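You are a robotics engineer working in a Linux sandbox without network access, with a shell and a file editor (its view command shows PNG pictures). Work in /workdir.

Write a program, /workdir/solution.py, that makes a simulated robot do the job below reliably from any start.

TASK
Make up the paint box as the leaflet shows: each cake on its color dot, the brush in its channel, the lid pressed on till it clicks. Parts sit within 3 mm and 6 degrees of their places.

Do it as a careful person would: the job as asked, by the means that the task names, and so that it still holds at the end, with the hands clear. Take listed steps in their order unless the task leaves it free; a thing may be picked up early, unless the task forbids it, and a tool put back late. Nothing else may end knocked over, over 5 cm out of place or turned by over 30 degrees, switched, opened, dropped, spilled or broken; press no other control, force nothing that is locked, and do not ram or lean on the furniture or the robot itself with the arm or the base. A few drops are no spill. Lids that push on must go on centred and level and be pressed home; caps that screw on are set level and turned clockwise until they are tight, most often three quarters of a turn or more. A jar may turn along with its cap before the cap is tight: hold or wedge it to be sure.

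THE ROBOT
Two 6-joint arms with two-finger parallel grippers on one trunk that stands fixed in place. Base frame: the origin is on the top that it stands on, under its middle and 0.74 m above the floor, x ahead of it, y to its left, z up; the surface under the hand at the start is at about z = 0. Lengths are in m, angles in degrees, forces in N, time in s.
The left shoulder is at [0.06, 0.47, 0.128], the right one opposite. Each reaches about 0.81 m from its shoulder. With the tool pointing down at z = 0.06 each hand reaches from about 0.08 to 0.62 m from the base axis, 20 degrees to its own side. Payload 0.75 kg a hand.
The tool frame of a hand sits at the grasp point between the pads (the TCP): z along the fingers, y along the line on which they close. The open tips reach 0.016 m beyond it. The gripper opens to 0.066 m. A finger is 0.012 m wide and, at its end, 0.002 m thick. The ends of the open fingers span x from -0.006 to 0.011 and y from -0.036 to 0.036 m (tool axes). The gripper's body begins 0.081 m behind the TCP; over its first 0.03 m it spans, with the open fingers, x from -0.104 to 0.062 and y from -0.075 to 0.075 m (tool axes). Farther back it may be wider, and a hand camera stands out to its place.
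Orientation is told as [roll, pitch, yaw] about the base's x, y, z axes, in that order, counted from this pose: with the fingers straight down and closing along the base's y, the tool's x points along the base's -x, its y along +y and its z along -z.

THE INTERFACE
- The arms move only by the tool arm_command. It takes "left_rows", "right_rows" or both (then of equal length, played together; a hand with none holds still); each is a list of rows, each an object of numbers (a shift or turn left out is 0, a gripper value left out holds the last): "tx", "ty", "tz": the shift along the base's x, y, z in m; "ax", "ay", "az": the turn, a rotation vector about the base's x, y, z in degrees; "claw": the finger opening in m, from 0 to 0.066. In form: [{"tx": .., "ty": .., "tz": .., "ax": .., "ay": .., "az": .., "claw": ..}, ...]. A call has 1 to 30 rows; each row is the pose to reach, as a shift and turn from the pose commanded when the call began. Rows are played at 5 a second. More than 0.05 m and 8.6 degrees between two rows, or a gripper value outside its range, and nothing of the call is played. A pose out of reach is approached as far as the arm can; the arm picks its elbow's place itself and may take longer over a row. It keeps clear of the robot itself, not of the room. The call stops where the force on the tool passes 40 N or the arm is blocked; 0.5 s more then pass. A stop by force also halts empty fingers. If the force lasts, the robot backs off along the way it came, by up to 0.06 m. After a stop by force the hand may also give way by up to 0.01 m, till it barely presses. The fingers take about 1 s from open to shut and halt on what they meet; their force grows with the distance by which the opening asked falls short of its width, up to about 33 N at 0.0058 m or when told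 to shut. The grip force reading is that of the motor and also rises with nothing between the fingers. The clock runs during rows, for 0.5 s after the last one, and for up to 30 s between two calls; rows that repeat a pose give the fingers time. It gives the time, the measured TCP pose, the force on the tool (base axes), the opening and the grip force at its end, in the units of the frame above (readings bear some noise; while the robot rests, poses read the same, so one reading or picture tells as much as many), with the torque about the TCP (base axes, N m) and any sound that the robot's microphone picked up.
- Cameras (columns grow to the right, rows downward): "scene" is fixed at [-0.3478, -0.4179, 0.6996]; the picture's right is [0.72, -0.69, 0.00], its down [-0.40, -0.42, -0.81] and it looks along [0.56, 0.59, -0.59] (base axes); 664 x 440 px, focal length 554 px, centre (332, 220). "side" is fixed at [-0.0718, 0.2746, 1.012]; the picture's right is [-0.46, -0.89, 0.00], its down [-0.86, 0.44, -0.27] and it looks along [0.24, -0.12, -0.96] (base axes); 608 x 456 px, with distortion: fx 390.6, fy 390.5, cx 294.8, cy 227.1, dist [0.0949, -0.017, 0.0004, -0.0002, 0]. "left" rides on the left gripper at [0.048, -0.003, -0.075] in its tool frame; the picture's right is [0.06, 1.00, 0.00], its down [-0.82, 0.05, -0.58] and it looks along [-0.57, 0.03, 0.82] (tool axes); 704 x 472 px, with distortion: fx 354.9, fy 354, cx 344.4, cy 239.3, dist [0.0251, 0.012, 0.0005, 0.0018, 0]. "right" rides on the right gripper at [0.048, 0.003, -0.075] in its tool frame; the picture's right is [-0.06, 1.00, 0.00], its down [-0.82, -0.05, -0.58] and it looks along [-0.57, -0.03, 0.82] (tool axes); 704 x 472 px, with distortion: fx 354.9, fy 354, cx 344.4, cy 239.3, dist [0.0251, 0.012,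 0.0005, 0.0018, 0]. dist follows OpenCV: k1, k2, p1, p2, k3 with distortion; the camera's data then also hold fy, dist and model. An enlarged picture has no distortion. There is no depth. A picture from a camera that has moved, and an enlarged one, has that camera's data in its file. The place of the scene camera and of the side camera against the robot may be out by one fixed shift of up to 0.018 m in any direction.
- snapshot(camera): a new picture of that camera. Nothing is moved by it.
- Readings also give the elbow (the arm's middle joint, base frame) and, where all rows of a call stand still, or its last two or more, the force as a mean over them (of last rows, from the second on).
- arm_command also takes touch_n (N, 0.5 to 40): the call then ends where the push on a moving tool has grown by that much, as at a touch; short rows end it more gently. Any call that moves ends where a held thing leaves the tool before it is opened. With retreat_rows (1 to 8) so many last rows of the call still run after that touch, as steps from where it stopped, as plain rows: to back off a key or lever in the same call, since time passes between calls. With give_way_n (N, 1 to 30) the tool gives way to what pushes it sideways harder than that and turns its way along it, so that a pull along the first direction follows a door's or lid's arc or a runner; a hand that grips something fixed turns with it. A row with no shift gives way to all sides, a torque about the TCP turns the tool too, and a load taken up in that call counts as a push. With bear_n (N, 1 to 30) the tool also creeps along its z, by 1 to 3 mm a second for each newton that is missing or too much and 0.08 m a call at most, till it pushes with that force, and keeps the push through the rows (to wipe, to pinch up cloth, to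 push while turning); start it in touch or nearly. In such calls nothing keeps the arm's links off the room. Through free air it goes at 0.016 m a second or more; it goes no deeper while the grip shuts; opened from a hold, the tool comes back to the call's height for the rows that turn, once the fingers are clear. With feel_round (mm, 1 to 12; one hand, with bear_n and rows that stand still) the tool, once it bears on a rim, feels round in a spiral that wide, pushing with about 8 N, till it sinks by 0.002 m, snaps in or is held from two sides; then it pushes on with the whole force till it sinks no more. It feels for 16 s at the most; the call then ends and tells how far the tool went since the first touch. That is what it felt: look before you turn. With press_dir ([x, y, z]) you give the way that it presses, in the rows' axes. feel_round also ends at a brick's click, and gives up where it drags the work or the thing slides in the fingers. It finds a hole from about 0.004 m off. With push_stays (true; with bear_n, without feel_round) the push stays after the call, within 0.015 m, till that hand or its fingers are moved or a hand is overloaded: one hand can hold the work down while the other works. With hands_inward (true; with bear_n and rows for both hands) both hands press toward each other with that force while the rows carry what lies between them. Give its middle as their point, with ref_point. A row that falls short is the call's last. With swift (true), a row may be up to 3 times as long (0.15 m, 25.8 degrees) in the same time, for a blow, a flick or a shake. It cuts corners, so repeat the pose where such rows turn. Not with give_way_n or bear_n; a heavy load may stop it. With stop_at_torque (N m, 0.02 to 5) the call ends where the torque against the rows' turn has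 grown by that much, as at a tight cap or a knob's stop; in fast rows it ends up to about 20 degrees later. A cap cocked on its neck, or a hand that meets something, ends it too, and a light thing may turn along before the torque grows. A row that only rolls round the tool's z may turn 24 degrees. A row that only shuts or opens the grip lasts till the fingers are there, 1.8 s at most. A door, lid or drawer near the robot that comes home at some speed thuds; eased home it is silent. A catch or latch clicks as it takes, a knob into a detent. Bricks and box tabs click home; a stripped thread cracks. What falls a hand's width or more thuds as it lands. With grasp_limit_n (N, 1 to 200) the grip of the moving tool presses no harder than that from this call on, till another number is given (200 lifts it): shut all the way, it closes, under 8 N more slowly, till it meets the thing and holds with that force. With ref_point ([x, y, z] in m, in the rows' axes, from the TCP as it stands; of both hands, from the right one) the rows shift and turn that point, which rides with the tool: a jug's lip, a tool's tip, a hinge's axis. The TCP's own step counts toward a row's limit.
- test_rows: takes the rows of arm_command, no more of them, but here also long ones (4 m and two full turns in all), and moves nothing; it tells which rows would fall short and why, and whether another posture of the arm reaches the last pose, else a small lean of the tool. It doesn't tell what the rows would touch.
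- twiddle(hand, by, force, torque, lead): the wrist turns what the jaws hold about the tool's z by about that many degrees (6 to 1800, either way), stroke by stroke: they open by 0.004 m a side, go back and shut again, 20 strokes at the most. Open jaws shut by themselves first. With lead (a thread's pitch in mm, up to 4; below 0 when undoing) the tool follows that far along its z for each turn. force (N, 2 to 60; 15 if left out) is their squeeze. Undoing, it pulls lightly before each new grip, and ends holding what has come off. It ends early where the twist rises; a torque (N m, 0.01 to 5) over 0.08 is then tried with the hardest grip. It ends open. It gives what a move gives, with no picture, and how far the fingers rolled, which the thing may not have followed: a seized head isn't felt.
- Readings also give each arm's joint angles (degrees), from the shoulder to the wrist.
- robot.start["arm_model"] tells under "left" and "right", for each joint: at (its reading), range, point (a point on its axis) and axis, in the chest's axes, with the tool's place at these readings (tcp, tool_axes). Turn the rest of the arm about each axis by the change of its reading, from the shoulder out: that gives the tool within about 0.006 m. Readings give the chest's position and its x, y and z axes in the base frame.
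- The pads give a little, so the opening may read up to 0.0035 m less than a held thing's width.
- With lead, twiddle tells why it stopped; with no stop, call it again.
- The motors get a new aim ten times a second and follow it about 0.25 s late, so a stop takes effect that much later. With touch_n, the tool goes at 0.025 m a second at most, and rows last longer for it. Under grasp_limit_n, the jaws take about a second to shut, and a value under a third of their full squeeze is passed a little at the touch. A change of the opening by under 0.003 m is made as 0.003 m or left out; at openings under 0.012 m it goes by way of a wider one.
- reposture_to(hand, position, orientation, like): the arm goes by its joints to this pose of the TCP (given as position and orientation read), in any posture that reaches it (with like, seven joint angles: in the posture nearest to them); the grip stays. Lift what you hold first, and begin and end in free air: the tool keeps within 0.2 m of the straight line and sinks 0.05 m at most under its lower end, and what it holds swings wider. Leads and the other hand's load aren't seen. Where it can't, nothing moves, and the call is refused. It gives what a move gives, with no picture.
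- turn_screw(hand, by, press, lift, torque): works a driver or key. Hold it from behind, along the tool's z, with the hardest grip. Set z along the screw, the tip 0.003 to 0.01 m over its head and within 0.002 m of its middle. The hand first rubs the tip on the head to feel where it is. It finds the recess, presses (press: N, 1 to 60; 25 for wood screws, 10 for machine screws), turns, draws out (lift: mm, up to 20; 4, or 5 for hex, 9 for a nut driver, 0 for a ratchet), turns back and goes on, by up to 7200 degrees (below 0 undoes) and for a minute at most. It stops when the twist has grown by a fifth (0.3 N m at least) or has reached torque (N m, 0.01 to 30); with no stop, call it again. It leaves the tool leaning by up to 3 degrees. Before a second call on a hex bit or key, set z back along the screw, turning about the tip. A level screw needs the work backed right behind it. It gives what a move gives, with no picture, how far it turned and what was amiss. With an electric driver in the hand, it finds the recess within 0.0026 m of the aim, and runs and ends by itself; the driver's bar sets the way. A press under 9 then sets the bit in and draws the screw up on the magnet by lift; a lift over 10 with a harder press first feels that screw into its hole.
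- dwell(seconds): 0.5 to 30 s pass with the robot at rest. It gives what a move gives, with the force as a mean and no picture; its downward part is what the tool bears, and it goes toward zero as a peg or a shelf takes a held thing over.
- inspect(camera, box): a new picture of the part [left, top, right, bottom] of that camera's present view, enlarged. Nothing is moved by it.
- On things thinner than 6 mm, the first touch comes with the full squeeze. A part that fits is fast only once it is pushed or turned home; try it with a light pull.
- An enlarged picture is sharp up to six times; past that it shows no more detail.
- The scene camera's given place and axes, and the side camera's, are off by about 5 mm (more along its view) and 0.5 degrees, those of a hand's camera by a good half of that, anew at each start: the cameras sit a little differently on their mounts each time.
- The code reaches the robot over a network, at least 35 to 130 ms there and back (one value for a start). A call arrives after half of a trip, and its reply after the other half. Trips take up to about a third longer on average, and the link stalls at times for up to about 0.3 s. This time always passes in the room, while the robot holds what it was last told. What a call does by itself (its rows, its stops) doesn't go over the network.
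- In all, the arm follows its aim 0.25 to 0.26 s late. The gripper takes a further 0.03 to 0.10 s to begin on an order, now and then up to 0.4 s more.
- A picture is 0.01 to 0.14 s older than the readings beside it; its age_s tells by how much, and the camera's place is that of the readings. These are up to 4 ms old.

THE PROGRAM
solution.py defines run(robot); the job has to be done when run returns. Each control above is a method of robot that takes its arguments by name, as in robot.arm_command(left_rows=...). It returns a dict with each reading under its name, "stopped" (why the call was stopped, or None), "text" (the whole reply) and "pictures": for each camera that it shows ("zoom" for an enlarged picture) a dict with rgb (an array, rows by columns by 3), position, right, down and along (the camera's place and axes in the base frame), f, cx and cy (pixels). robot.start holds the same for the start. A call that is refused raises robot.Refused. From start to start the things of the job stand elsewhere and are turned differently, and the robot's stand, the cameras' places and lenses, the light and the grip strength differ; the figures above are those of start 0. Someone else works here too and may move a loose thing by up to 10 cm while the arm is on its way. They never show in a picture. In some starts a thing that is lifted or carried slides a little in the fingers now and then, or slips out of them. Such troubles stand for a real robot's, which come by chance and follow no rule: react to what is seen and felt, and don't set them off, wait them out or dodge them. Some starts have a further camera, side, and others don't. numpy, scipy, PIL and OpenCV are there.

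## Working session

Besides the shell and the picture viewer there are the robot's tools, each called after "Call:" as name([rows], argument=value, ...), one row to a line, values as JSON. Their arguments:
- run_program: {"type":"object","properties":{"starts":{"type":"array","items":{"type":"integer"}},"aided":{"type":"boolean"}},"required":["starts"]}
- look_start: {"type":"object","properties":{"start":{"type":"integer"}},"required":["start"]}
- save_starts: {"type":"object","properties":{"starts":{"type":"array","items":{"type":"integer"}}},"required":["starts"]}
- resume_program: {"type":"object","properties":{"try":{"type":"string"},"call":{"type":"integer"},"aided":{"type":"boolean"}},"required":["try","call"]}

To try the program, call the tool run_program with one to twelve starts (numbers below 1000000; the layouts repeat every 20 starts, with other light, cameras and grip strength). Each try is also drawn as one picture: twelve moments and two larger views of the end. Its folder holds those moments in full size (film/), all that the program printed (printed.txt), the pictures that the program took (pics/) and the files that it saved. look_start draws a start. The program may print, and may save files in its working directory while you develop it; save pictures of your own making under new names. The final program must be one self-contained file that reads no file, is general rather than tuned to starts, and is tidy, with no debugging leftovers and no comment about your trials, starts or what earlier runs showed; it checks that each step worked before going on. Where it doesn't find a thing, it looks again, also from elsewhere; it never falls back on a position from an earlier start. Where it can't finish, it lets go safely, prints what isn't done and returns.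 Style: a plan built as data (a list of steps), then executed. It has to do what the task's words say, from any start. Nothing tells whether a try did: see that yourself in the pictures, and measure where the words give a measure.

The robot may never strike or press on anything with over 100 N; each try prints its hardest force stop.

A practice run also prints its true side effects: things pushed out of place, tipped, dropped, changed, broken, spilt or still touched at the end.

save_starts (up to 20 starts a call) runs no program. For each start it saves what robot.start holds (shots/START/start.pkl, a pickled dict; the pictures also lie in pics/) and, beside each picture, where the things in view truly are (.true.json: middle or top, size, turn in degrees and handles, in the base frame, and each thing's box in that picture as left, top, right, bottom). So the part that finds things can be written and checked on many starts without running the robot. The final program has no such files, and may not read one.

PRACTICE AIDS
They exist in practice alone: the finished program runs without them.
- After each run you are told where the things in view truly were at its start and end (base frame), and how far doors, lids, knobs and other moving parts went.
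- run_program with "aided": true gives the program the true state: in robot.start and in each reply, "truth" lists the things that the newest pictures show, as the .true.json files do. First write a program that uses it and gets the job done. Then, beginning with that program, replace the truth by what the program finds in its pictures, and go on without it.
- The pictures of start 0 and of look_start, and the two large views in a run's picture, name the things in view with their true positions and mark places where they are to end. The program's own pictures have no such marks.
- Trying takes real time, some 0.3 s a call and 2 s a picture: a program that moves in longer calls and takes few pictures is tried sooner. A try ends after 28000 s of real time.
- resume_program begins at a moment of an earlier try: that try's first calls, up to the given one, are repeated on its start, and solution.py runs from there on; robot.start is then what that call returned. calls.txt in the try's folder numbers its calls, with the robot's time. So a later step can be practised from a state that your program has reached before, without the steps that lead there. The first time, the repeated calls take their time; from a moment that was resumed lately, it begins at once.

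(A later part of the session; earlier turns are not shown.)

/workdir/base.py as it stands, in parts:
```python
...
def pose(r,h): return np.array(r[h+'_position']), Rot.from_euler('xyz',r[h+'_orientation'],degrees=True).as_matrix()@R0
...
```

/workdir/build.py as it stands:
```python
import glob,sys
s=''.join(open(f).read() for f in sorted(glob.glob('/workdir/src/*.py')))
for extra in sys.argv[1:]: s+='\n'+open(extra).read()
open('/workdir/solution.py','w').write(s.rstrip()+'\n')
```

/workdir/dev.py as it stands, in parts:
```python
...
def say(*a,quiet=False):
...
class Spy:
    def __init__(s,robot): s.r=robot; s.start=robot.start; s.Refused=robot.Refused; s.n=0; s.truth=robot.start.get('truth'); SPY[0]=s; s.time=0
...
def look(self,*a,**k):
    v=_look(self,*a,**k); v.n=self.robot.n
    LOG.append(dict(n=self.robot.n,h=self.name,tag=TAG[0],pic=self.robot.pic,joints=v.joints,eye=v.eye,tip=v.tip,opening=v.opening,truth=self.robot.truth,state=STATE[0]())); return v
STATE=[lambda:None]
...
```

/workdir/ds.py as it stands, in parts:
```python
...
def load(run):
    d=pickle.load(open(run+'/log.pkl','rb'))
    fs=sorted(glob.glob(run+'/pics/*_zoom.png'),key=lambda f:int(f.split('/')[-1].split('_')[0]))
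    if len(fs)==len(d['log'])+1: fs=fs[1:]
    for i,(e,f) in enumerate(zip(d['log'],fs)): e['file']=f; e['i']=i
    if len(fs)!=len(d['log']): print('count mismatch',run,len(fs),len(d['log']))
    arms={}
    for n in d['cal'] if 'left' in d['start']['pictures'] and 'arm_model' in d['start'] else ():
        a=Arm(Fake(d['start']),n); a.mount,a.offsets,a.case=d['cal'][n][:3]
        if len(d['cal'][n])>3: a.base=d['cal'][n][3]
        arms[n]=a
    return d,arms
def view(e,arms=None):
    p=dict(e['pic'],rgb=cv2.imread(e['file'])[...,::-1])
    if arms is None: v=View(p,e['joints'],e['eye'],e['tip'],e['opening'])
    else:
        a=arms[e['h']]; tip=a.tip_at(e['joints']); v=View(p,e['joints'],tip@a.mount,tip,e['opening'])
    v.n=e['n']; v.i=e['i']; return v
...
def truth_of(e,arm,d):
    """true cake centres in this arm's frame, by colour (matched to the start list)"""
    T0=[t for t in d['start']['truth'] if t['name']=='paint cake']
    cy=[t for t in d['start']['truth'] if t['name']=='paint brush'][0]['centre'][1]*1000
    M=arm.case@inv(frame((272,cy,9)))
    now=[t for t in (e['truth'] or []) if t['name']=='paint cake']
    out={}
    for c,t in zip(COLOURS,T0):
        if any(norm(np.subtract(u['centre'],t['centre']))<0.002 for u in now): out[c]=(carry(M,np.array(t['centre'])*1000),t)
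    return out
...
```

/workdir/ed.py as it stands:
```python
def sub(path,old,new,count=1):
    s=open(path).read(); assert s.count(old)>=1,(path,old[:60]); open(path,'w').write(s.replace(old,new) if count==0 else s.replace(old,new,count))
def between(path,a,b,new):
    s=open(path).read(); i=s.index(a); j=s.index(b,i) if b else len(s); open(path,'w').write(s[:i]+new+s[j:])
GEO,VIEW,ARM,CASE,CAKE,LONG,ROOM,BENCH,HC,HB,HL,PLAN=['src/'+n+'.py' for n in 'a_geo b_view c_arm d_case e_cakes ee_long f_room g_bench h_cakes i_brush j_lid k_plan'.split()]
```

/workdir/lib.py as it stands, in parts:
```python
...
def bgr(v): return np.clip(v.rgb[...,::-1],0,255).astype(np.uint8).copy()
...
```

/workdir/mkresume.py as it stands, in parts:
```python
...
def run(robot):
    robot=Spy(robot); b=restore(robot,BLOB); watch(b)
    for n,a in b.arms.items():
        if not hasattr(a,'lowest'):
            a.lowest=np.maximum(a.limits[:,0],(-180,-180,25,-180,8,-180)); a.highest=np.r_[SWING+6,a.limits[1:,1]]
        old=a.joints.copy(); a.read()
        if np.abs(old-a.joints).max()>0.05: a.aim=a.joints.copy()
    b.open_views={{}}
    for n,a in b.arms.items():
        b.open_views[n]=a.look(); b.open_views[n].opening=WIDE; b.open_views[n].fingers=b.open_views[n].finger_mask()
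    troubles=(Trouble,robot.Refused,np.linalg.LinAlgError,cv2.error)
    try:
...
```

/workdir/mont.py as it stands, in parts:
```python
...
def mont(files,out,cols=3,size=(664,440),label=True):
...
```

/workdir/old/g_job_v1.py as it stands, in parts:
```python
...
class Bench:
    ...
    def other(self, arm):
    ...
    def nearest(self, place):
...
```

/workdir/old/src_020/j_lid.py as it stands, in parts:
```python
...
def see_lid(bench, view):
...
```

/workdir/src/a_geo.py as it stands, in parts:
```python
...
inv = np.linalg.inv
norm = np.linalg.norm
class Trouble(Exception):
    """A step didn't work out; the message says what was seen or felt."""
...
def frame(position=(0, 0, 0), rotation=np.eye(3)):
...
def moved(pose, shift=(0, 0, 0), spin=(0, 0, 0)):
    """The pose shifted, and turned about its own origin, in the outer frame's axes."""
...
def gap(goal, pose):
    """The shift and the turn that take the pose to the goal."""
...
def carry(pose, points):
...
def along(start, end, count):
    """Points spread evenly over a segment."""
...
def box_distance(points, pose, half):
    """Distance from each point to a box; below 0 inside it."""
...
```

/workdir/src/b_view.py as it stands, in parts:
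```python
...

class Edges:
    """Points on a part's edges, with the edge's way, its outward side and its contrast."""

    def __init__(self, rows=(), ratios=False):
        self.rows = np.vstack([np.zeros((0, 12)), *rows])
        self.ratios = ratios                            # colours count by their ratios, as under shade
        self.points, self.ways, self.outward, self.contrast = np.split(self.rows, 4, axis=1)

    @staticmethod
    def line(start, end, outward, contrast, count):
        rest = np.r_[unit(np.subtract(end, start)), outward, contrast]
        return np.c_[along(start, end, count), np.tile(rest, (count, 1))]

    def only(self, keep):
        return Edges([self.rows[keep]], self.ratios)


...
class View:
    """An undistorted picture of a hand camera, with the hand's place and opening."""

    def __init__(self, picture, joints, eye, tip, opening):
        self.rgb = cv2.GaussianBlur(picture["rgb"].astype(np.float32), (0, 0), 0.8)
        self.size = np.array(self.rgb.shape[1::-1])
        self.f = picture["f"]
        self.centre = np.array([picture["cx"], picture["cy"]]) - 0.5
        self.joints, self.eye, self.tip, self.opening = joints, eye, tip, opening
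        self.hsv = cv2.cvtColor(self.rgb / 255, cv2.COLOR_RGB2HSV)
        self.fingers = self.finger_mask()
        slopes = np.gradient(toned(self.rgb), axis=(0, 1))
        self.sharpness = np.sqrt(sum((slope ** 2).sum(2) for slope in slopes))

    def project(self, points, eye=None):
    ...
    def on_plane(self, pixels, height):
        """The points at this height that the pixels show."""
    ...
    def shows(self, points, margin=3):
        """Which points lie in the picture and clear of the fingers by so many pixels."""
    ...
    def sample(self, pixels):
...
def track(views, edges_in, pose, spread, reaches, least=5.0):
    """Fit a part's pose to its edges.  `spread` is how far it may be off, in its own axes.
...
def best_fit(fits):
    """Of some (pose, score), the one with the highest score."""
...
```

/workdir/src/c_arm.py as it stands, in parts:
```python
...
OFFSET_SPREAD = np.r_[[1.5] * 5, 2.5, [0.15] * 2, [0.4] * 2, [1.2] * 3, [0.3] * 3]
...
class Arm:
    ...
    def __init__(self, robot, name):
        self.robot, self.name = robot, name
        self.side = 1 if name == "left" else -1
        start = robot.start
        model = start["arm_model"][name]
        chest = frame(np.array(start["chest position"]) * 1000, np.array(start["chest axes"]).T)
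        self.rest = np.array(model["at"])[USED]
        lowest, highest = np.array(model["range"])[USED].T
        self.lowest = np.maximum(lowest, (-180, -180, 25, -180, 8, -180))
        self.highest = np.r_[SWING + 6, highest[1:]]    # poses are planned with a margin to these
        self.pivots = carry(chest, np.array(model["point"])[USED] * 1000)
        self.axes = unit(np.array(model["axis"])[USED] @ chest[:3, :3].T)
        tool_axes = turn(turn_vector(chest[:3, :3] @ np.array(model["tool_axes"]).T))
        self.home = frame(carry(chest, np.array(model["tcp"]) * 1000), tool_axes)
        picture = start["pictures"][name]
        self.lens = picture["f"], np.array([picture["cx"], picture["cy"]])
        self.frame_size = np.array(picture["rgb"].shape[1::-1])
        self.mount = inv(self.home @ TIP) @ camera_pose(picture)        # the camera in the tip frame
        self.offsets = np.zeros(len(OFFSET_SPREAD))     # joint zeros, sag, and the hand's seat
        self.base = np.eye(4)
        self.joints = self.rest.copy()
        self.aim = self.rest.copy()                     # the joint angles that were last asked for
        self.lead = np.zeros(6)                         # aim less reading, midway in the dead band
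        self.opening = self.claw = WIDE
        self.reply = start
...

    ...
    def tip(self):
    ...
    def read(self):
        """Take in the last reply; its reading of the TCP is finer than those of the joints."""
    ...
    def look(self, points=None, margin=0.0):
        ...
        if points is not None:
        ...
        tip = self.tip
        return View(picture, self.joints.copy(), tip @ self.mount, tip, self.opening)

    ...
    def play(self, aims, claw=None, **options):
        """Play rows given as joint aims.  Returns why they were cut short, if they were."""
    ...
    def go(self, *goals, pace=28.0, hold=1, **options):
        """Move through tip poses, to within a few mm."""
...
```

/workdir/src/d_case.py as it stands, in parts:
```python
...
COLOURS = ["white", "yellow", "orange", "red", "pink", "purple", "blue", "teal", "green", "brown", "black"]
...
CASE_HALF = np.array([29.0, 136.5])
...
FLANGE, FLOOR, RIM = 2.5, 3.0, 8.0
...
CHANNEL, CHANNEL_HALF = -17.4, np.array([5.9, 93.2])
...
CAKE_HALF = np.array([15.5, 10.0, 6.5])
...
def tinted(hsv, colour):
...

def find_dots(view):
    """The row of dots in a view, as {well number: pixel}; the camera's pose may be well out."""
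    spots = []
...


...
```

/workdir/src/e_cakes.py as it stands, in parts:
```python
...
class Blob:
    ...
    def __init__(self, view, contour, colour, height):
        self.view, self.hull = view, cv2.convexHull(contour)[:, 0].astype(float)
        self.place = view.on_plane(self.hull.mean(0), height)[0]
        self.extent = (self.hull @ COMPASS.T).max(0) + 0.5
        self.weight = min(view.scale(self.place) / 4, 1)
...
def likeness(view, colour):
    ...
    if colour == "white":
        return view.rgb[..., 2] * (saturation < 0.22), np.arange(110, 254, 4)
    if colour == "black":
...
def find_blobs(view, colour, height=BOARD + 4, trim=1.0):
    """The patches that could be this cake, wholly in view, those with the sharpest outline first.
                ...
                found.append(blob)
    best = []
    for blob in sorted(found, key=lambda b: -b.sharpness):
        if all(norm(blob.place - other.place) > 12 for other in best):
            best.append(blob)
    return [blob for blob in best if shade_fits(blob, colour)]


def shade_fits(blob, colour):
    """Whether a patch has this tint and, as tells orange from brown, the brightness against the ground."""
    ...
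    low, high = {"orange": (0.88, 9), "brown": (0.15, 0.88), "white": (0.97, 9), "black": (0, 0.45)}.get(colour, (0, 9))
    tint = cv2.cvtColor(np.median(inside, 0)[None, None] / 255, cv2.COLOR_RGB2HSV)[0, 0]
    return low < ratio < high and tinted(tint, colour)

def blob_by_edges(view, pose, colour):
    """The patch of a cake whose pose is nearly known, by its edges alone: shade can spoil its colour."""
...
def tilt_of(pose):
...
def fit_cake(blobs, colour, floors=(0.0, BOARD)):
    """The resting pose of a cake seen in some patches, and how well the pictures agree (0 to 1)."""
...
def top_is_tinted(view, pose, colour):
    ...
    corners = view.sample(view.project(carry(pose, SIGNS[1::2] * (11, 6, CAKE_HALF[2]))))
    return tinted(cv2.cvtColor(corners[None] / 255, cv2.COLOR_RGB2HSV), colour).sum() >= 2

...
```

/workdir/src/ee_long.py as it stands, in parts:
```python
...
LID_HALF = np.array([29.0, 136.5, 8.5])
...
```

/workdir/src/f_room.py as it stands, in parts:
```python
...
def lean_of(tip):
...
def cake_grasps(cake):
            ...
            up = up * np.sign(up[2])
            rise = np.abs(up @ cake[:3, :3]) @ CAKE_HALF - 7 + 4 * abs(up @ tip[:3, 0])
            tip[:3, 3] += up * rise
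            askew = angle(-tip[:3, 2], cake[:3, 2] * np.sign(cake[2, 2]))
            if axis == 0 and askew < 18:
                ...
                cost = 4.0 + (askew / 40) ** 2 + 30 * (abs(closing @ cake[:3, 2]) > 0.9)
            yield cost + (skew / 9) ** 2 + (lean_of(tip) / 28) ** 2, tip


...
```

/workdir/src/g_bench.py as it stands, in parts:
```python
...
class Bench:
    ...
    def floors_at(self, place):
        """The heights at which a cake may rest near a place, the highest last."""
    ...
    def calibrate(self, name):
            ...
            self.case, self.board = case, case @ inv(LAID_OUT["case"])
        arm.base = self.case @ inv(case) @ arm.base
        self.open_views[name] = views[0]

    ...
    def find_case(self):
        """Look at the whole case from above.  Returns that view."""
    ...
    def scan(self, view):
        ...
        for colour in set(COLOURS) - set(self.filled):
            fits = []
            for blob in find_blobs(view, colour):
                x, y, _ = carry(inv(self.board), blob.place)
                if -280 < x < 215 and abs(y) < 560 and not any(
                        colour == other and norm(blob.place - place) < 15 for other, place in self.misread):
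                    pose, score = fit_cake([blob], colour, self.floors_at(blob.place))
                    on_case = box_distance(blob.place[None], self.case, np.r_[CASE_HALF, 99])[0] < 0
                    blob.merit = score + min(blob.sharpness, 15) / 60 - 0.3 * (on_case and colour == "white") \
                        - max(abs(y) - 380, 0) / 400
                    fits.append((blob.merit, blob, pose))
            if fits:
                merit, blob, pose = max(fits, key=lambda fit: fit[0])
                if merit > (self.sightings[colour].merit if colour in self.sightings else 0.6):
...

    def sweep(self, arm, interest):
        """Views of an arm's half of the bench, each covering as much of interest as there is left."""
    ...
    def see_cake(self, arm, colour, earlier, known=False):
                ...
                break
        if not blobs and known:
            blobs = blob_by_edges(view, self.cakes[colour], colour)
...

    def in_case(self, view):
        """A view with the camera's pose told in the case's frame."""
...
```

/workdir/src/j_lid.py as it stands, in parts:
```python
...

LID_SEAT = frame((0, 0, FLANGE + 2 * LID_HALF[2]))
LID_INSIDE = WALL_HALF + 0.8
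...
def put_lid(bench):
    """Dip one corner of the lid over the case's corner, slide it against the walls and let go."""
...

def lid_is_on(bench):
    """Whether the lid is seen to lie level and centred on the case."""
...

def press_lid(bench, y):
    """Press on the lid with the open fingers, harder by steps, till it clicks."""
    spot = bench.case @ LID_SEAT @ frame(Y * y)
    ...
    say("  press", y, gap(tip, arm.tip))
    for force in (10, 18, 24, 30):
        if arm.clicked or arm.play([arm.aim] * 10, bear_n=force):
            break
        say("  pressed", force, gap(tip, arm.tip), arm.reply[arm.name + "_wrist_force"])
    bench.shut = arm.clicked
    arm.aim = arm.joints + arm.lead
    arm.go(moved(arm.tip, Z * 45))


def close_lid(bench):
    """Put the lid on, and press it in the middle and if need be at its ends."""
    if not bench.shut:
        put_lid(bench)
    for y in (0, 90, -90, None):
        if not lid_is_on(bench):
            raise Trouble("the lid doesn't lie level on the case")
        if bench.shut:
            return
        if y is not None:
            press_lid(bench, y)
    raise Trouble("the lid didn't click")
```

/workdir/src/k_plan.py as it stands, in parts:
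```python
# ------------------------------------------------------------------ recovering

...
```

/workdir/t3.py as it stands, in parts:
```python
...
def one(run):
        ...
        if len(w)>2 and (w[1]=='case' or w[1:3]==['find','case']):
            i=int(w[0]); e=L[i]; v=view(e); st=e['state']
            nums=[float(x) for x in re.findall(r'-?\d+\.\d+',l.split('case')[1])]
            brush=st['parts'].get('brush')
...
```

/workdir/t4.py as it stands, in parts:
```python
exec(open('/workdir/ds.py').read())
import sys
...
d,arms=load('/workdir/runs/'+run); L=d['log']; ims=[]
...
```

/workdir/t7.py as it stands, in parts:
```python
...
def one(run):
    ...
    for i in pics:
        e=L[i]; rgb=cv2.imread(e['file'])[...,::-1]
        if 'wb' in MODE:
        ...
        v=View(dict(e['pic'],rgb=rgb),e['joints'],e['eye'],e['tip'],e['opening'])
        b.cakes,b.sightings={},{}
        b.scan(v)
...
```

View /tmp/a.png

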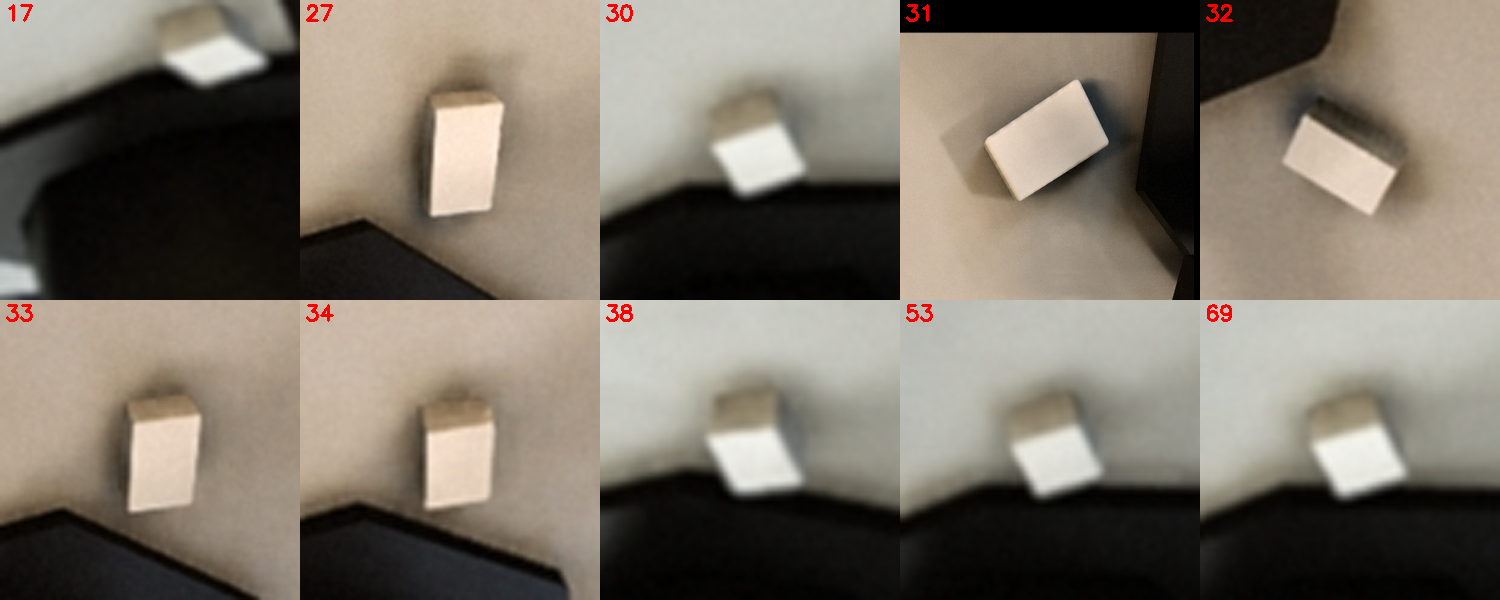

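```bash
cd /workdir && export OMP_NUM_THREADS=1 OPENBLAS_NUM_THREADS=1; python3 - <<'E'
exec(open('ed.py').read())
sub(VIEW,'''class Edges:''','''def to_hsv(colours):
    """Hue, saturation and value.  Glare takes the red out of pink's hue; that is put right."""
    colours = np.minimum(colours / 255, 1).astype(np.float32)
    hsv = cv2.cvtColor(colours.reshape(1, -1, 3), cv2.COLOR_RGB2HSV).reshape(colours.shape)
    hsv[..., 0][(np.abs(hsv[..., 0] - 303) < 12) & (hsv[..., 2] > 0.95)] = 315
    return hsv


class Edges:''')
sub(VIEW,"def __init__(self, picture, joints, eye, tip, opening):","def __init__(self, picture, joints, eye, tip, opening, balance):")
sub(VIEW,"        self.hsv = cv2.cvtColor(self.rgb / 255, cv2.COLOR_RGB2HSV)\n","        self.hsv, self.balance = to_hsv(self.rgb), balance\n")
sub(ARM,"        self.offsets = np.zeros(len(OFFSET_SPREAD))","        self.balance = np.ones(3)                       # the gains that undo the camera's colour cast\n        self.offsets = np.zeros(len(OFFSET_SPREAD))")
sub(ARM,"tip @ self.mount, tip, self.opening)","tip @ self.mount, tip, self.opening, self.balance)")
sub(CASE,'''def find_dots(view):''','''def have_tint(view, colours, colour):
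    """Which of a view's colours are this cake's; white and black are judged without the camera's cast."""
    return tinted(to_hsv(colours * view.balance if colour in ("white", "black") else colours), colour)


def colour_balance(views, case):
    """The gains that make the case, which is grey, look grey in these views."""
    points = carry(case, along((CHANNEL, -128, RIM), (CHANNEL, 128, RIM), 50))
    grey = np.median(np.vstack([view.sample(view.project(points))[view.shows(points, 6)] for view in views]), 0)
    return np.minimum(grey.max() / grey, 1.4)


def find_dots(view):''')
sub(BENCH,"        arm.base = self.case @ inv(case) @ arm.base\n","        arm.base, arm.balance = self.case @ inv(case) @ arm.base, colour_balance(views, case)\n")
sub(CAKE,'''        return view.rgb[..., 2] * (saturation < 0.22), np.arange(110, 254, 4)''','''        return view.rgb[..., 2] * (to_hsv(view.rgb * view.balance)[..., 1] < 0.18), np.arange(110, 254, 4)''')
sub(CAKE,'''    tint = cv2.cvtColor(np.median(inside, 0)[None, None] / 255, cv2.COLOR_RGB2HSV)[0, 0]
    return low < ratio < high and tinted(tint, colour)''','''    return low < ratio < high and have_tint(blob.view, np.median(inside, 0), colour)''')
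sub(CAKE,"tinted(cv2.cvtColor(corners[None] / 255, cv2.COLOR_RGB2HSV), colour).sum() >= 2","have_tint(view, corners, colour).sum() >= 2")
sub(CAKE,"""    best = []
    for blob in sorted(found, key=lambda b: -b.sharpness):
        if all(norm(blob.place - other.place) > 12 for other in best):
            best.append(blob)
    return [blob for blob in best if shade_fits(blob, colour)]
""","""    best = []
    for blob in sorted(found, key=lambda b: -b.sharpness):
        areas = [other.area for other in best if norm(blob.place - other.place) < 12]
        if not areas or len(areas) < 3 and blob.area > 1.2 * max(areas):    # a shadow's edge may be the sharpest
            best.append(blob)
    return [blob for blob in best if shade_fits(blob, colour)]
""")
sub(CAKE,"        self.place = view.on_plane(self.hull.mean(0), height)[0]\n","        self.place, self.area = view.on_plane(self.hull.mean(0), height)[0], cv2.contourArea(contour)\n")
between(BENCH,"        if not blobs and known:","    def in_case",'''        nearest = min(blobs, key=lambda blob: norm(blob.place - place), default=None)
        fits = [(None, 0.0)]
        for blob in [blob for blob in blobs if norm(blob.place - nearest.place) < 12]:
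            fits.append(self.fit_with(blob, colour, earlier))
        if known and best_fit(fits)[1] < 0.6:
            fits += [self.fit_with(blob, colour, earlier) for blob in blob_by_edges(view, self.cakes[colour], colour)]
        blob, score = best_fit(fits)
        say("  see", colour, blob and blob.pose[:3, 3], "tilt", blob and tilt_of(blob.pose), "score", [fit[1] for fit in fits[1:]])
        if score < 0.5:
            return None
        self.cakes[colour] = blob.pose
        return blob

    def fit_with(self, blob, colour, earlier=()):
        """Give a patch its cake's pose, with the help of earlier patches if they agree.  Returns it and the score."""
        floors = self.floors_at(blob.place)
        fit = fit_cake([*earlier, blob], colour, floors)
        blob.pose, score = best_fit([fit, fit_cake([blob], colour, floors)]) if earlier and fit[1] < 0.65 else fit
        return blob, score

''')
between(BENCH,"            fits = []\n            for blob in find_blobs(view, colour):","    def sweep",'''            for blob in find_blobs(view, colour):
                x, y, _ = carry(inv(self.board), blob.place)
                if -280 < x < 215 and abs(y) < 560:
                    on_case = box_distance(blob.place[None], self.case, np.r_[CASE_HALF, 99])[0] < 0
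                    misses = sum(colour == other and norm(blob.place - place) < 15 for other, place in self.misread)
                    blob.merit = self.fit_with(blob, colour)[1] + min(blob.sharpness, 15) / 60 - 0.4 * misses \\
                        - 0.3 * (on_case and colour == "white") - max(abs(y) - 380, 0) / 400
                    if blob.merit > (self.sightings[colour].merit if colour in self.sightings else 0.6):
                        self.sightings[colour], self.cakes[colour] = blob, blob.pose

''')
sub(CAKE,"        self.extent =","        self.pose, self.merit = None, 0.0                # of the cake, once it has been fitted\n        self.extent =")
# offline helpers
sub('ds.py',"v=View(p,e['joints'],e['eye'],e['tip'],e['opening'])","v=View(p,e['joints'],e['eye'],e['tip'],e['opening'],e.get('balance',np.ones(3)))")
sub('ds.py',"v=View(p,e['joints'],tip@a.mount,tip,e['opening'])","v=View(p,e['joints'],tip@a.mount,tip,e['opening'],e.get('balance',np.ones(3)))")
sub('ds.py',"    arms={}\n","    arms={}\n    if os.path.exists(run+'/gains.pkl'):\n        G=pickle.load(open(run+'/gains.pkl','rb'))\n        for e in d['log']: e['balance']=G[e['h']]\n")
sub('dev.py',"opening=v.opening,truth","opening=v.opening,balance=v.balance,truth")
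between('t7.py',"        e=L[i]; rgb=","        b.cakes,b.sightings","        e=L[i]; v=view(e)\n")
E
time python3 t7.py new; python3 t4.py 027_start60 white 8 75 91 337 7 /tmp/a.png
```

```text
white   recall 61/66 false 12 | runs: none ['60'] wrong ['40']
yellow  recall 84/90 false 6 | runs: none [] wrong ['52']
orange  recall 91/91 false 1 | runs: none [] wrong []
red     recall 76/84 false 16 | runs: none [] wrong []
pink    recall 84/95 false 8 | runs: none [] wrong []
purple  recall 79/85 false 6 | runs: none [] wrong []
blue    recall 76/82 false 9 | runs: none [] wrong ['43', '63']
teal    recall 86/91 false 5 | runs: none [] wrong ['40']
green   recall 75/86 false 13 | runs: none [] wrong []
brown   recall 83/83 false 0 | runs: none [] wrong []
black   recall 83/86 false 2 | runs: none [] wrong ['40']
17 right [489. 332.] scale 0.7 
27 left [399.  73.] scale 1.3  [ 89. 333.  13.] sharp 24.7 score 0.76
30 right [272. 363.] scale 0.7  [ 95. 325.  13.] sharp 26.1 score 0.63
31 left [470. 192.] scale 5.4  [ 91. 333.  13.] sharp 17.1 score 1.00
32 left [309. 163.] scale 1.1  [ 90. 336.  13.] sharp 20.6 score 0.74
33 left [386. 170.] scale 1.1  [ 92. 332.  13.] sharp 22.3 score 0.79
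34 left [370. 233.] scale 0.9  [ 92. 332.  13.] sharp 23.8 score 0.64
38 right [254. 428.] scale 0.7  [ 96. 325.  13.] sharp 26.1 score 0.76
53 right [273. 372.] scale 0.7  [ 95. 326.  13.] sharp 24.2 score 0.69
69 right [273. 369.] scale 0.7  [ 95. 327.  13.] sharp 24.6 score 0.70
real	1m21.797s
user	2m39.159s
sys	0m2.440s
```

```bash
cd /workdir && export OMP_NUM_THREADS=1 OPENBLAS_NUM_THREADS=1; python3 - <<'E'
exec(open('/workdir/ds.py').read())
R=pickle.load(open('det_new.pkl','rb'))
for run,c in (('52','yellow'),('43','blue'),('63','blue'),('40','teal'),('40','white'),('40','black')):
    d=pickle.load(open(glob.glob('runs/02[127]_start'+run)[0]+'/log.pkl','rb'))
    T0=[t for t in d['start']['truth'] if t['name']=='paint cake']
    print(run,c,T0[COLOURS.index(c)]['centre'],T0[COLOURS.index(c)]['tilt'],[(r[1],r[6].round(),round(r[5],2)) for r in R if r[0]==run and r[2]==c and r[6] is not None])
E
python3 t4.py 027_start68 pink 110 135 0 0 0 /tmp/b.png 2>&1 | tail -1; grep -n "pink\|TROUBLE" runs/027_start68/log.txt | cut -c1-150 | head -40
```

```text
52 yellow [0.358, -0.317, 0.016] 0 [(9, array([ 359., -334.,    7.]), np.float64(1.08)), (20, array([ 356., -317.,   16.]), np.float64(1.06)), (22, array([ 355., -317.,   16.]), np.float64(1.08))]
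43 blue [0.281, -0.316, 0.016] 0 [(9, array([ 288., -336.,    6.]), np.float64(1.0)), (22, array([ 292., -316.,    7.]), np.float64(0.95))]
63 blue [0.281, -0.316, 0.016] 0 [(11, array([ 288., -336.,    6.]), np.float64(1.07)), (22, array([ 290., -315.,    7.]), np.float64(0.97))]
40 teal [0.362, 0.26, 0.016] 0 [(8, array([366., 259.,   7.]), np.float64(1.04)), (10, array([364., 254.,   7.]), np.float64(1.08)), (11, array([368., 261.,   7.]), np.float64(1.1)), (23, array([363., 274.,   6.]), np.float64(1.12))]
40 white [0.091, 0.337, 0.007] 0 [(8, array([273., 187.,  19.]), np.float64(0.62))]
40 black [0.397, 0.306, 0.016] 0 [(8, array([402., 306.,   7.]), np.float64(0.96)), (10, array([400., 302.,   7.]), np.float64(0.96)), (23, array([400., 321.,   7.]), np.float64(1.09))]
131 left [371. 320.] scale 0.7 
89: 265| 58 TROUBLE put the red cake on its dot the red cake wasn't at its place any more
271: 670|122 STEP put the pink cake on its dot
272: 670|122 pink right [191.52 -346.85 9.63]
273: 674|123   see pink [182.12 -344.39 14.21] tilt 89.99 score 0.21
274: 787|146 TROUBLE put the pink cake on its dot the pink cake wasn't found
276: 860|159 pink right [190.56 -335.48 15.60]
277: 864|160   see pink [185.28 -344.62 13.80] tilt 89.99 score 0.27
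278: 945|177 TROUBLE put the pink cake on its dot the pink cake wasn't found
280:1021|192 TROUBLE put the pink cake on its dot the pink cake wasn't found
282:1067|201 pink right [191.98 -343.39 17.79]
283:1071|202   see pink [185.36 -345.27 12.69] tilt 89.99 score 0.24
284:1153|219 TROUBLE put the pink cake on its dot the pink cake wasn't found
299:1209|230 pink right [191.32 -335.18 15.69]
300:1213|231   see pink [181.90 -344.28 12.89] tilt 90.00 score 0.22
301:1295|248 TROUBLE have every cake on its dot the pink cake wasn't found
314:1351|259 pink right [191.18 -335.56 15.57]
315:1355|260   see pink [192.08 -346.44 10.42] tilt 89.89 score 0.81
316:1359|261   see pink [192.01 -346.56 10.78] tilt 89.99 score 1.00
323:1378|263 pink right [249.88 -290.41 15.41]
324:1382|264   see pink [250.49 -283.91 14.56] tilt 0.03 score 1.03
325:1386|265   see pink [250.12 -284.02 16.23] tilt 0.06 score 0.97
339:1410|269   SEATED? pink [0.28 -0.56 0.19 -0.22 -0.58 0.27] 1.00
369:1450|276   shows pink [0.16 -0.47 -0.00 0.00 -0.00 0.26] 0.97 True
387:1458|278   shows pink [0.21 -0.47 0.00 0.00 -0.00 0.33] 0.97 True
```

```bash
cd /workdir && export OMP_NUM_THREADS=1 OPENBLAS_NUM_THREADS=1; cat > t8.py <<'E'
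exec(open('/workdir/ds.py').read())
import sys
run,colour=sys.argv[1:3]; d,arms=load('runs/'+run); L=d['log']; ims=[]
for i in map(int,sys.argv[3:]):
    e=L[i]; v=view(e); im=bgr(v)
    for b in find_blobs(v,colour):
        pose,s=fit_cake([b],colour); print(i,b.place,'area',b.area,'sharp %.1f'%b.sharpness,pose[:3,3],'tilt %.0f score %.2f'%(tilt_of(pose),s))
        cv2.polylines(im,[b.hull.astype(np.int32)],True,(0,255,0),1)
    ims.append(im)
mont(ims,'/tmp/a.png',3,(500,335))
E
python3 t8.py 027_start68 pink 123 160 202 231 260 261; python3 t8.py 027_start64 black 66 | cat; python3 t8.py 027_start68 pink 123 160 202 231 260 261 >/dev/null
```

```text
123 [ 184.45 -344.61   13.  ] area 10826.0 sharp 5.4 [ 182.12 -344.39   14.21] tilt 90 score 0.21
123 [ 184.75 -345.39   13.  ] area 13448.5 sharp 3.4 [ 191.64 -345.97   16.74] tilt 89 score 0.66
123 [ 189.84 -345.87   13.  ] area 17811.0 sharp 2.5 [ 192.24 -346.43   10.05] tilt 90 score 0.96
160 [ 183.95 -345.36   13.  ] area 10607.0 sharp 3.6 [ 185.28 -344.62   13.8 ] tilt 90 score 0.27
160 [ 187.88 -344.65   13.  ] area 17369.0 sharp 2.1 [ 192.23 -346.44   10.37] tilt 90 score 0.94
202 [ 183.35 -345.32   13.  ] area 10847.5 sharp 4.8 [ 185.36 -345.27   12.69] tilt 90 score 0.24
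202 [ 188.06 -345.88   13.  ] area 15172.0 sharp 4.7 [ 192.18 -346.4     9.92] tilt 90 score 1.02
231 [ 184.82 -344.77   13.  ] area 10186.0 sharp 3.3 [ 181.9  -344.28   12.89] tilt 90 score 0.22
231 [ 190.47 -346.21   13.  ] area 17090.0 sharp 2.5 [ 192.23 -346.38   10.08] tilt 90 score 0.94
260 [ 189.3  -345.21   13.  ] area 16018.5 sharp 3.9 [ 192.14 -346.46   10.23] tilt 90 score 1.01
261 [ 193.33 -346.05   13.  ] area 17346.5 sharp 5.8 [ 192.03 -346.68   10.65] tilt 90 score 1.01
66 [202.74 -41.16  13.  ] area 16581.5 sharp 2.9 [201.5  -42.63  22.65] tilt 90 score 0.43
66 [205.95 -43.04  13.  ] area 24321.0 sharp 2.7 [210.23 -42.6   14.93] tilt 0 score 0.88
```

View /tmp/a.png

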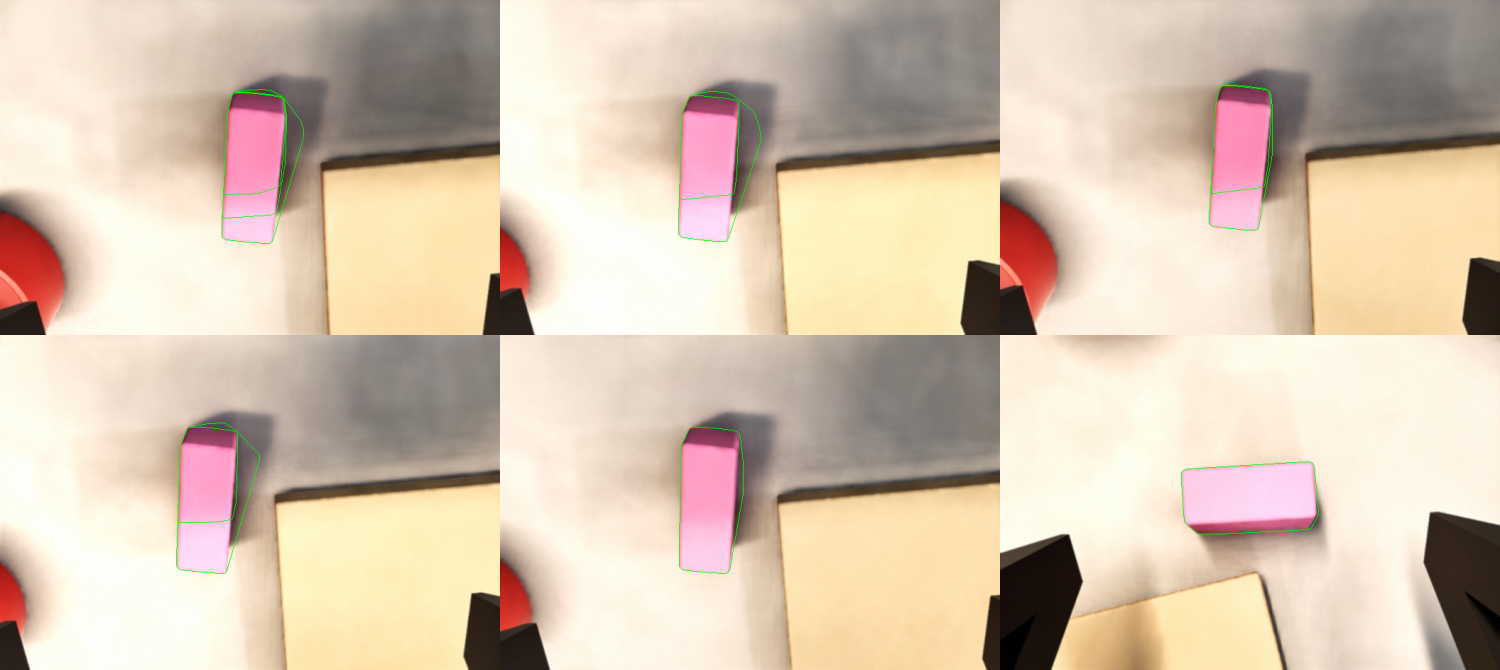

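```bash
cd /workdir && python3 - <<'E'
exec(open('ed.py').read())
sub(ROOM,'''            rise = np.abs(up @ cake[:3, :3]) @ CAKE_HALF - 7 + 4 * abs(up @ tip[:3, 0])
            tip[:3, 3] += up * rise
''','')
sub(ROOM,'''            yield cost + (skew / 9) ** 2 + (lean_of(tip) / 28) ** 2, tip
''','''            cost += (skew / 9) ** 2 + (lean_of(tip) / 28) ** 2
            half, corner = np.abs(up @ cake[:3, :3]) @ CAKE_HALF, 4 * abs(up @ tip[:3, 0])
            yield cost, moved(tip, up * max(6 - half + corner, -0.5))
            if half > 7:                                # a standing cake can also be taken by its top
                yield cost + 2, moved(tip, up * (half - 7 + corner))
''')
sub(HL,"LID_SEAT = frame((0, 0, FLANGE + 2 * LID_HALF[2]))","LID_SEAT = frame((0, 0, 20.5))\nLID_PROUD = 1.2         # how much higher it lies till it is pressed home")
between(HL,"def lid_is_on(bench):","def press_lid",'''def see_lid(bench):
    """Check that the lid lies level and centred on the case.  Returns whether it is all the way down."""
    view = bench.find_case()
    guess = bench.case @ moved(LID_SEAT, Z * LID_PROUD)
    lid, share = track([view], lid_edges, guess, [3, 3, 3, 1, 4, 1], (4, 2, 1, 0.6), 4)
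    off = gap(inv(bench.case) @ lid, LID_SEAT)
    say("LID", off, share)
    if share > 0.6:
        bench.parts["lid"] = lid
    if share <= 0.6 or (np.abs(off - np.r_[Z * LID_PROUD / 2, 0, 0, 0]) > (1.5, 1.5, 2.2, 0.7, 2.5, 0.8)).any():
        raise Trouble("the lid doesn't lie level on the case")
    return off[2] < LID_PROUD / 2


''')
between(HL,"    for force in (10, 18, 24, 30):","# ------------------------------------------------------------------ recovering",'''    for force in (10, 18, 24, 30):
        stopped = arm.play([arm.aim] * 10, bear_n=force)
        say("  pressed", force, gap(tip, arm.tip), arm.reply[arm.name + "_wrist_force"])
        bench.shut |= arm.clicked
        if stopped or bench.shut and force > 10:
            break
    arm.aim = arm.joints + arm.lead
    arm.go(moved(arm.tip, Z * 45))


def close_lid(bench):
    """Put the lid on, and press it home in the middle and if need be at its ends."""
    if not bench.shut:
        put_lid(bench)
    see_lid(bench)
    for y in (0, 90, -90, 0):
        press_lid(bench, y)
        if see_lid(bench) and bench.shut:
            return
    if not bench.shut:
        raise Trouble("the lid didn't click")


''')
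sub(HL,"Press on the lid with the open fingers, harder by steps, till it clicks.","Press firmly on the lid with the open fingers, and harder by steps till it clicks.")
E
grep -n "LID_SEAT" src/*.py; python3 - <<'E'
exec(open('/workdir/lib.py').read())
print([(i,s.what) for i,s in enumerate(PLAN)][-4:])
E
python3 mkresume.py 027_start66 742 22 "b.shut=True"
```

```text
src/j_lid.py:3:LID_SEAT = frame((0, 0, 20.5))
src/j_lid.py:28:    seat = bench.case @ LID_SEAT
src/j_lid.py:58:    guess = bench.case @ moved(LID_SEAT, Z * LID_PROUD)
src/j_lid.py:60:    off = gap(inv(bench.case) @ lid, LID_SEAT)
src/j_lid.py:71:    spot = bench.case @ LID_SEAT @ frame(Y * y)
[(20, 'lay the brush in its channel'), (21, 'have every cake on its dot'), (22, 'press the lid on till it clicks'), (23, 'take the hands clear')]
[692, 696, 730, 734, 738, 742]Traceback (most recent call last):
  File "<stdin>", line 28, in <module>
  File "<string>", line 4, in between
ValueError: substring not found
```

```bash
cd /workdir && python3 - <<'E'
exec(open('ed.py').read())
between(HL,"    for force in (10, 18, 24, 30):",None,'''    for force in (10, 18, 24, 30):
        stopped = arm.play([arm.aim] * 10, bear_n=force)
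        say("  pressed", force, gap(tip, arm.tip), arm.reply[arm.name + "_wrist_force"])
        bench.shut |= arm.clicked
        if stopped or bench.shut and force > 10:
            break
    arm.aim = arm.joints + arm.lead
    arm.go(moved(arm.tip, Z * 45))


def close_lid(bench):
    """Put the lid on, and press it home in the middle and if need be at its ends."""
    if not bench.shut:
        put_lid(bench)
    see_lid(bench)
    for y in (0, 90, -90, 0):
        press_lid(bench, y)
        if see_lid(bench) and bench.shut:
            return
    if not bench.shut:
        raise Trouble("the lid didn't click")


''')
sub(HL,"Press on the lid with the open fingers, harder by steps, till it clicks.","Press firmly on the lid with the open fingers, and harder by steps till it clicks.")
sub('mkresume.py',"        old=a.joints.copy(); a.read()","        if not hasattr(a,'balance'): a.balance=np.ones(3)\n        old=a.joints.copy(); a.read()")
E
python3 mkresume.py 027_start66 742 22 "b.shut=True"; tail -50 src/j_lid.py | head -30
```

```text
[692, 696, 730, 734, 738, 742]
    arm.go(backed(arm.tip, 14), backed(arm.tip, 35), pace=14)


def see_lid(bench):
    """Check that the lid lies level and centred on the case.  Returns whether it is all the way down."""
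    view = bench.find_case()
    guess = bench.case @ moved(LID_SEAT, Z * LID_PROUD)
    lid, share = track([view], lid_edges, guess, [3, 3, 3, 1, 4, 1], (4, 2, 1, 0.6), 4)
    off = gap(inv(bench.case) @ lid, LID_SEAT)
    say("LID", off, share)
    if share > 0.6:
        bench.parts["lid"] = lid
    if share <= 0.6 or (np.abs(off - np.r_[Z * LID_PROUD / 2, 0, 0, 0]) > (1.5, 1.5, 2.2, 0.7, 2.5, 0.8)).any():
        raise Trouble("the lid doesn't lie level on the case")
    return off[2] < LID_PROUD / 2


def press_lid(bench, y):
    """Press firmly on the lid with the open fingers, and harder by steps till it clicks."""
    spot = bench.case @ LID_SEAT @ frame(Y * y)
    arm = bench.use(bench.by_nearness(spot[:3, 3])[0])
    tip = spot @ hand_pose((0, 0, 0), -90 * arm.side)
    travel(arm, moved(tip, Z * 30), bench.boxes(), claw=36)
    arm.clicked = False
    arm.go(arm.above(tip, 14))
    arm.lower(moved(tip, Z * 3))
    say("  press", y, gap(tip, arm.tip))
    for force in (10, 18, 24, 30):
        stopped = arm.play([arm.aim] * 10, bear_n=force)
        say("  pressed", force, gap(tip, arm.tip), arm.reply[arm.name + "_wrist_force"])
```

Call:
resume_program(try="027_start66", call=829, aided=true)

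```text
start 66: the program ran to its end; ended at 1090 s after 62 calls; force stops 0; side effects: none; picture: runs/028_start66/film.png
truly, at the start (base frame, m): paint cake middle [0.188, 0.23, 0.016], turned 169.0 degrees; paint cake middle [0.418, -0.282, 0.012], turned 124.0 degrees; paint cake middle [0.359, 0.183, 0.016], turned -100.0 degrees; paint cake middle [0.353, -0.346, 0.011], turned 127.0 degrees; paint cake middle [0.257, -0.257, 0.016], turned 7.0 degrees; paint cake middle [0.191, 0.16, 0.016], turned 92.0 degrees; paint cake middle [0.265, -0.338, 0.012], turned 126.0 degrees; paint cake middle [0.406, 0.211, 0.016], turned -176.0 degrees; paint cake middle [0.182, -0.301, 0.014], turned 31.0 degrees; paint cake middle [0.294, 0.263, 0.016], turned -151.0 degrees; paint cake middle [0.373, 0.274, 0.014], turned 140.0 degrees; paint brush middle [0.202, -0.03, 0.022], turned -90.0 degrees; paint case lid middle [0.364, -0.011, 0.018], turned -96.0 degrees; timer battery middle [0.36, -0.417, 0.029], turned -90.0 degrees; paint kit board middle [0.297, -0.03, 0.011], turned -90.0 degrees; paint case middle [0.272, -0.03, 0.013], turned -90.0 degrees
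truly, at the end (base frame, m): paint cake middle [0.28, 0.088, 0.019], turned 89.0 degrees; paint cake middle [0.28, 0.064, 0.019], turned -91.0 degrees; paint cake middle [0.28, 0.04, 0.019], turned 89.0 degrees; paint cake middle [0.279, 0.016, 0.019], turned -91.0 degrees; paint cake middle [0.279, -0.008, 0.019], turned 89.0 degrees; paint cake middle [0.279, -0.032, 0.019], turned -91.0 degrees; paint cake middle [0.279, -0.056, 0.019], turned 89.0 degrees; paint cake middle [0.278, -0.08, 0.019], turned 89.0 degrees; paint cake middle [0.278, -0.104, 0.019], turned 89.0 degrees; paint cake middle [0.278, -0.128, 0.019], turned -91.0 degrees; paint cake middle [0.278, -0.152, 0.019], turned 89.0 degrees; paint brush middle [0.255, -0.031, 0.017], turned -91.0 degrees; paint case lid middle [0.272, -0.032, 0.022], turned -91.0 degrees; day cup middle [0.28, -0.403, 0.015], turned -90.0 degrees; day cup middle [0.21, -0.424, 0.015], turned -90.0 degrees; timer battery middle [0.36, -0.417, 0.029], turned -90.0 degrees
DONE
```

```bash
cd /workdir && cat runs/028_start66/log.txt | cut -c1-200; python3 - <<'E'
import pickle
d=pickle.load(open('/workdir/runs/028_start66/log.pkl','rb'))
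for e in d['log']: print(e['n'],[t for t in e['truth'] if 'lid' in t['name'] or t['name']=='paint case'])
d=pickle.load(open('/workdir/runs/027_start65/log.pkl','rb'))
for e in d['log'][-2:]: print(e['n'],[t for t in e['truth'] if 'lid' in t['name'] or t['name']=='paint case'])
E
```

```text
   2|  1 STEP press the lid on till it clicks
   6|  2   find case [0.44 -0.49 0.03 0.00 0.00 -0.20] 0.92
   6|  2 LID [0.51 -0.15 1.25 -0.01 -0.20 0.03] 0.86
  12|  2   press 0 [0.60 0.56 -1.04 0.28 -0.16 0.02]
  13|  2   pressed 10 [-0.42 -1.62 -0.91 -0.52 0.10 -0.11] [0.40 -1.50 11.30]
  14|  2   pressed 18 [-0.94 -2.88 -1.06 -1.31 0.44 -0.14] [-1.50 -2.90 19.40]
  19|  3   find case [0.38 1.73 0.08 0.00 0.00 -0.07] 0.93
  19|  3 LID [0.49 -0.10 1.27 -0.01 -0.24 -0.01] 0.86
  26|  3   press 90 [-0.27 0.83 -3.67 0.16 0.11 -0.05]
  27|  3   pressed 10 [-1.24 3.33 -0.59 0.98 0.55 0.09] [-0.10 1.40 8.00]
  28|  3   pressed 18 [-1.66 4.28 -0.21 1.40 0.83 0.19] [-0.10 3.20 19.30]
  35|  4   find case [0.62 -1.14 -0.08 0.00 0.00 -0.10] 0.92
  35|  4 LID [0.51 -0.11 1.19 -0.00 0.09 0.01] 0.88
  40|  4   press -90 [0.02 -0.17 -2.61 0.29 -0.26 0.36]
  41|  4   pressed 10 [-2.14 -3.54 -0.58 -1.07 0.63 0.28] [-0.50 -1.20 6.20]
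  42|  4   pressed 18 [-2.67 -4.08 -0.60 -1.37 0.86 0.20] [-1.40 -0.30 17.80]
  47|  5   find case [0.46 0.62 -0.03 0.00 0.00 0.19] 0.94
  47|  5 LID [0.42 -0.14 1.23 0.05 -0.32 -0.10] 0.87
  53|  5   press 0 [0.82 0.47 -2.47 0.46 -0.37 -0.01]
  54|  5   pressed 10 [-0.95 -1.99 -1.15 -0.82 0.21 0.12] [-0.50 -0.60 8.70]
  55|  5   pressed 18 [-1.50 -2.70 -0.91 -1.33 0.35 -0.03] [-1.20 -1.30 19.20]
  60|  6   find case [0.55 0.84 0.07 0.00 0.00 0.03] 0.86
  60|  6 LID [0.33 -0.08 1.29 0.00 -0.58 -0.15] 0.88
  60|  6 STEP take the hands clear
  62|  6 END time 1090.00
1 [{'name': 'paint case lid', 'centre': [0.27, -0.034, 0.022], 'size': [0.273, 0.058, 0.017], 'yaw': -91.0, 'tilt': 0, 'foot_top_z': [0.013, 0.03]}]
2 [{'name': 'paint case lid', 'centre': [0.27, -0.034, 0.022], 'size': [0.273, 0.058, 0.017], 'yaw': -91.0, 'tilt': 0, 'foot_top_z': [0.013, 0.03]}]
6 [{'name': 'paint case lid', 'centre': [0.27, -0.034, 0.022], 'size': [0.273, 0.058, 0.017], 'yaw': -91.0, 'tilt': 0, 'foot_top_z': [0.013, 0.03]}, {'name': 'paint case', 'centre': [0.27, -0.034, 0.013], 'size': [0.273, 0.058, 0.008], 'yaw': -91.0, 'tilt': 0, 'foot_top_z': [0.009, 0.017]}]
19 [{'name': 'paint case lid', 'centre': [0.271, -0.033, 0.022], 'size': [0.273, 0.058, 0.017], 'yaw': -91.0, 'tilt': 0, 'foot_top_z': [0.013, 0.03]}, {'name': 'paint case', 'centre': [0.271, -0.032, 0.013], 'size': [0.273, 0.058, 0.008], 'yaw': -91.0, 'tilt': 0, 'foot_top_z': [0.009, 0.017]}]
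35 [{'name': 'paint case lid', 'centre': [0.271, -0.034, 0.022], 'size': [0.273, 0.058, 0.017], 'yaw': -91.0, 'tilt': 0, 'foot_top_z': [0.013, 0.03]}, {'name': 'paint case', 'centre': [0.271, -0.033, 0.013], 'size': [0.273, 0.058, 0.008], 'yaw': -91.0, 'tilt': 0, 'foot_top_z': [0.009, 0.017]}]
47 [{'name': 'paint case lid', 'centre': [0.272, -0.033, 0.022], 'size': [0.273, 0.058, 0.017], 'yaw': -91.0, 'tilt': 0, 'foot_top_z': [0.013, 0.03]}, {'name': 'paint case', 'centre': [0.272, -0.033, 0.013], 'size': [0.273, 0.058, 0.008], 'yaw': -91.0, 'tilt': 0, 'foot_top_z': [0.009, 0.017]}]
60 [{'name': 'paint case lid', 'centre': [0.272, -0.032, 0.022], 'size': [0.273, 0.058, 0.017], 'yaw': -91.0, 'tilt': 0, 'foot_top_z': [0.013, 0.03]}, {'name': 'paint case', 'centre': [0.272, -0.032, 0.013], 'size': [0.273, 0.058, 0.008], 'yaw': -91.0, 'tilt': 0, 'foot_top_z': [0.009, 0.017]}]
958 [{'name': 'paint case lid', 'centre': [0.27, -0.034, 0.022], 'size': [0.273, 0.058, 0.017], 'yaw': -89.0, 'tilt': 0, 'foot_top_z': [0.013, 0.03]}, {'name': 'paint case', 'centre': [0.27, -0.034, 0.013], 'size': [0.273, 0.058, 0.008], 'yaw': -89.0, 'tilt': 0, 'foot_top_z': [0.009, 0.017]}]
970 [{'name': 'paint case lid', 'centre': [0.271, -0.032, 0.021], 'size': [0.273, 0.058, 0.017], 'yaw': -90.0, 'tilt': 0, 'foot_top_z': [0.012, 0.029]}, {'name': 'paint case', 'centre': [0.271, -0.032, 0.013], 'size': [0.273, 0.058, 0.008], 'yaw': -89.0, 'tilt': 0, 'foot_top_z': [0.009, 0.017]}]
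```

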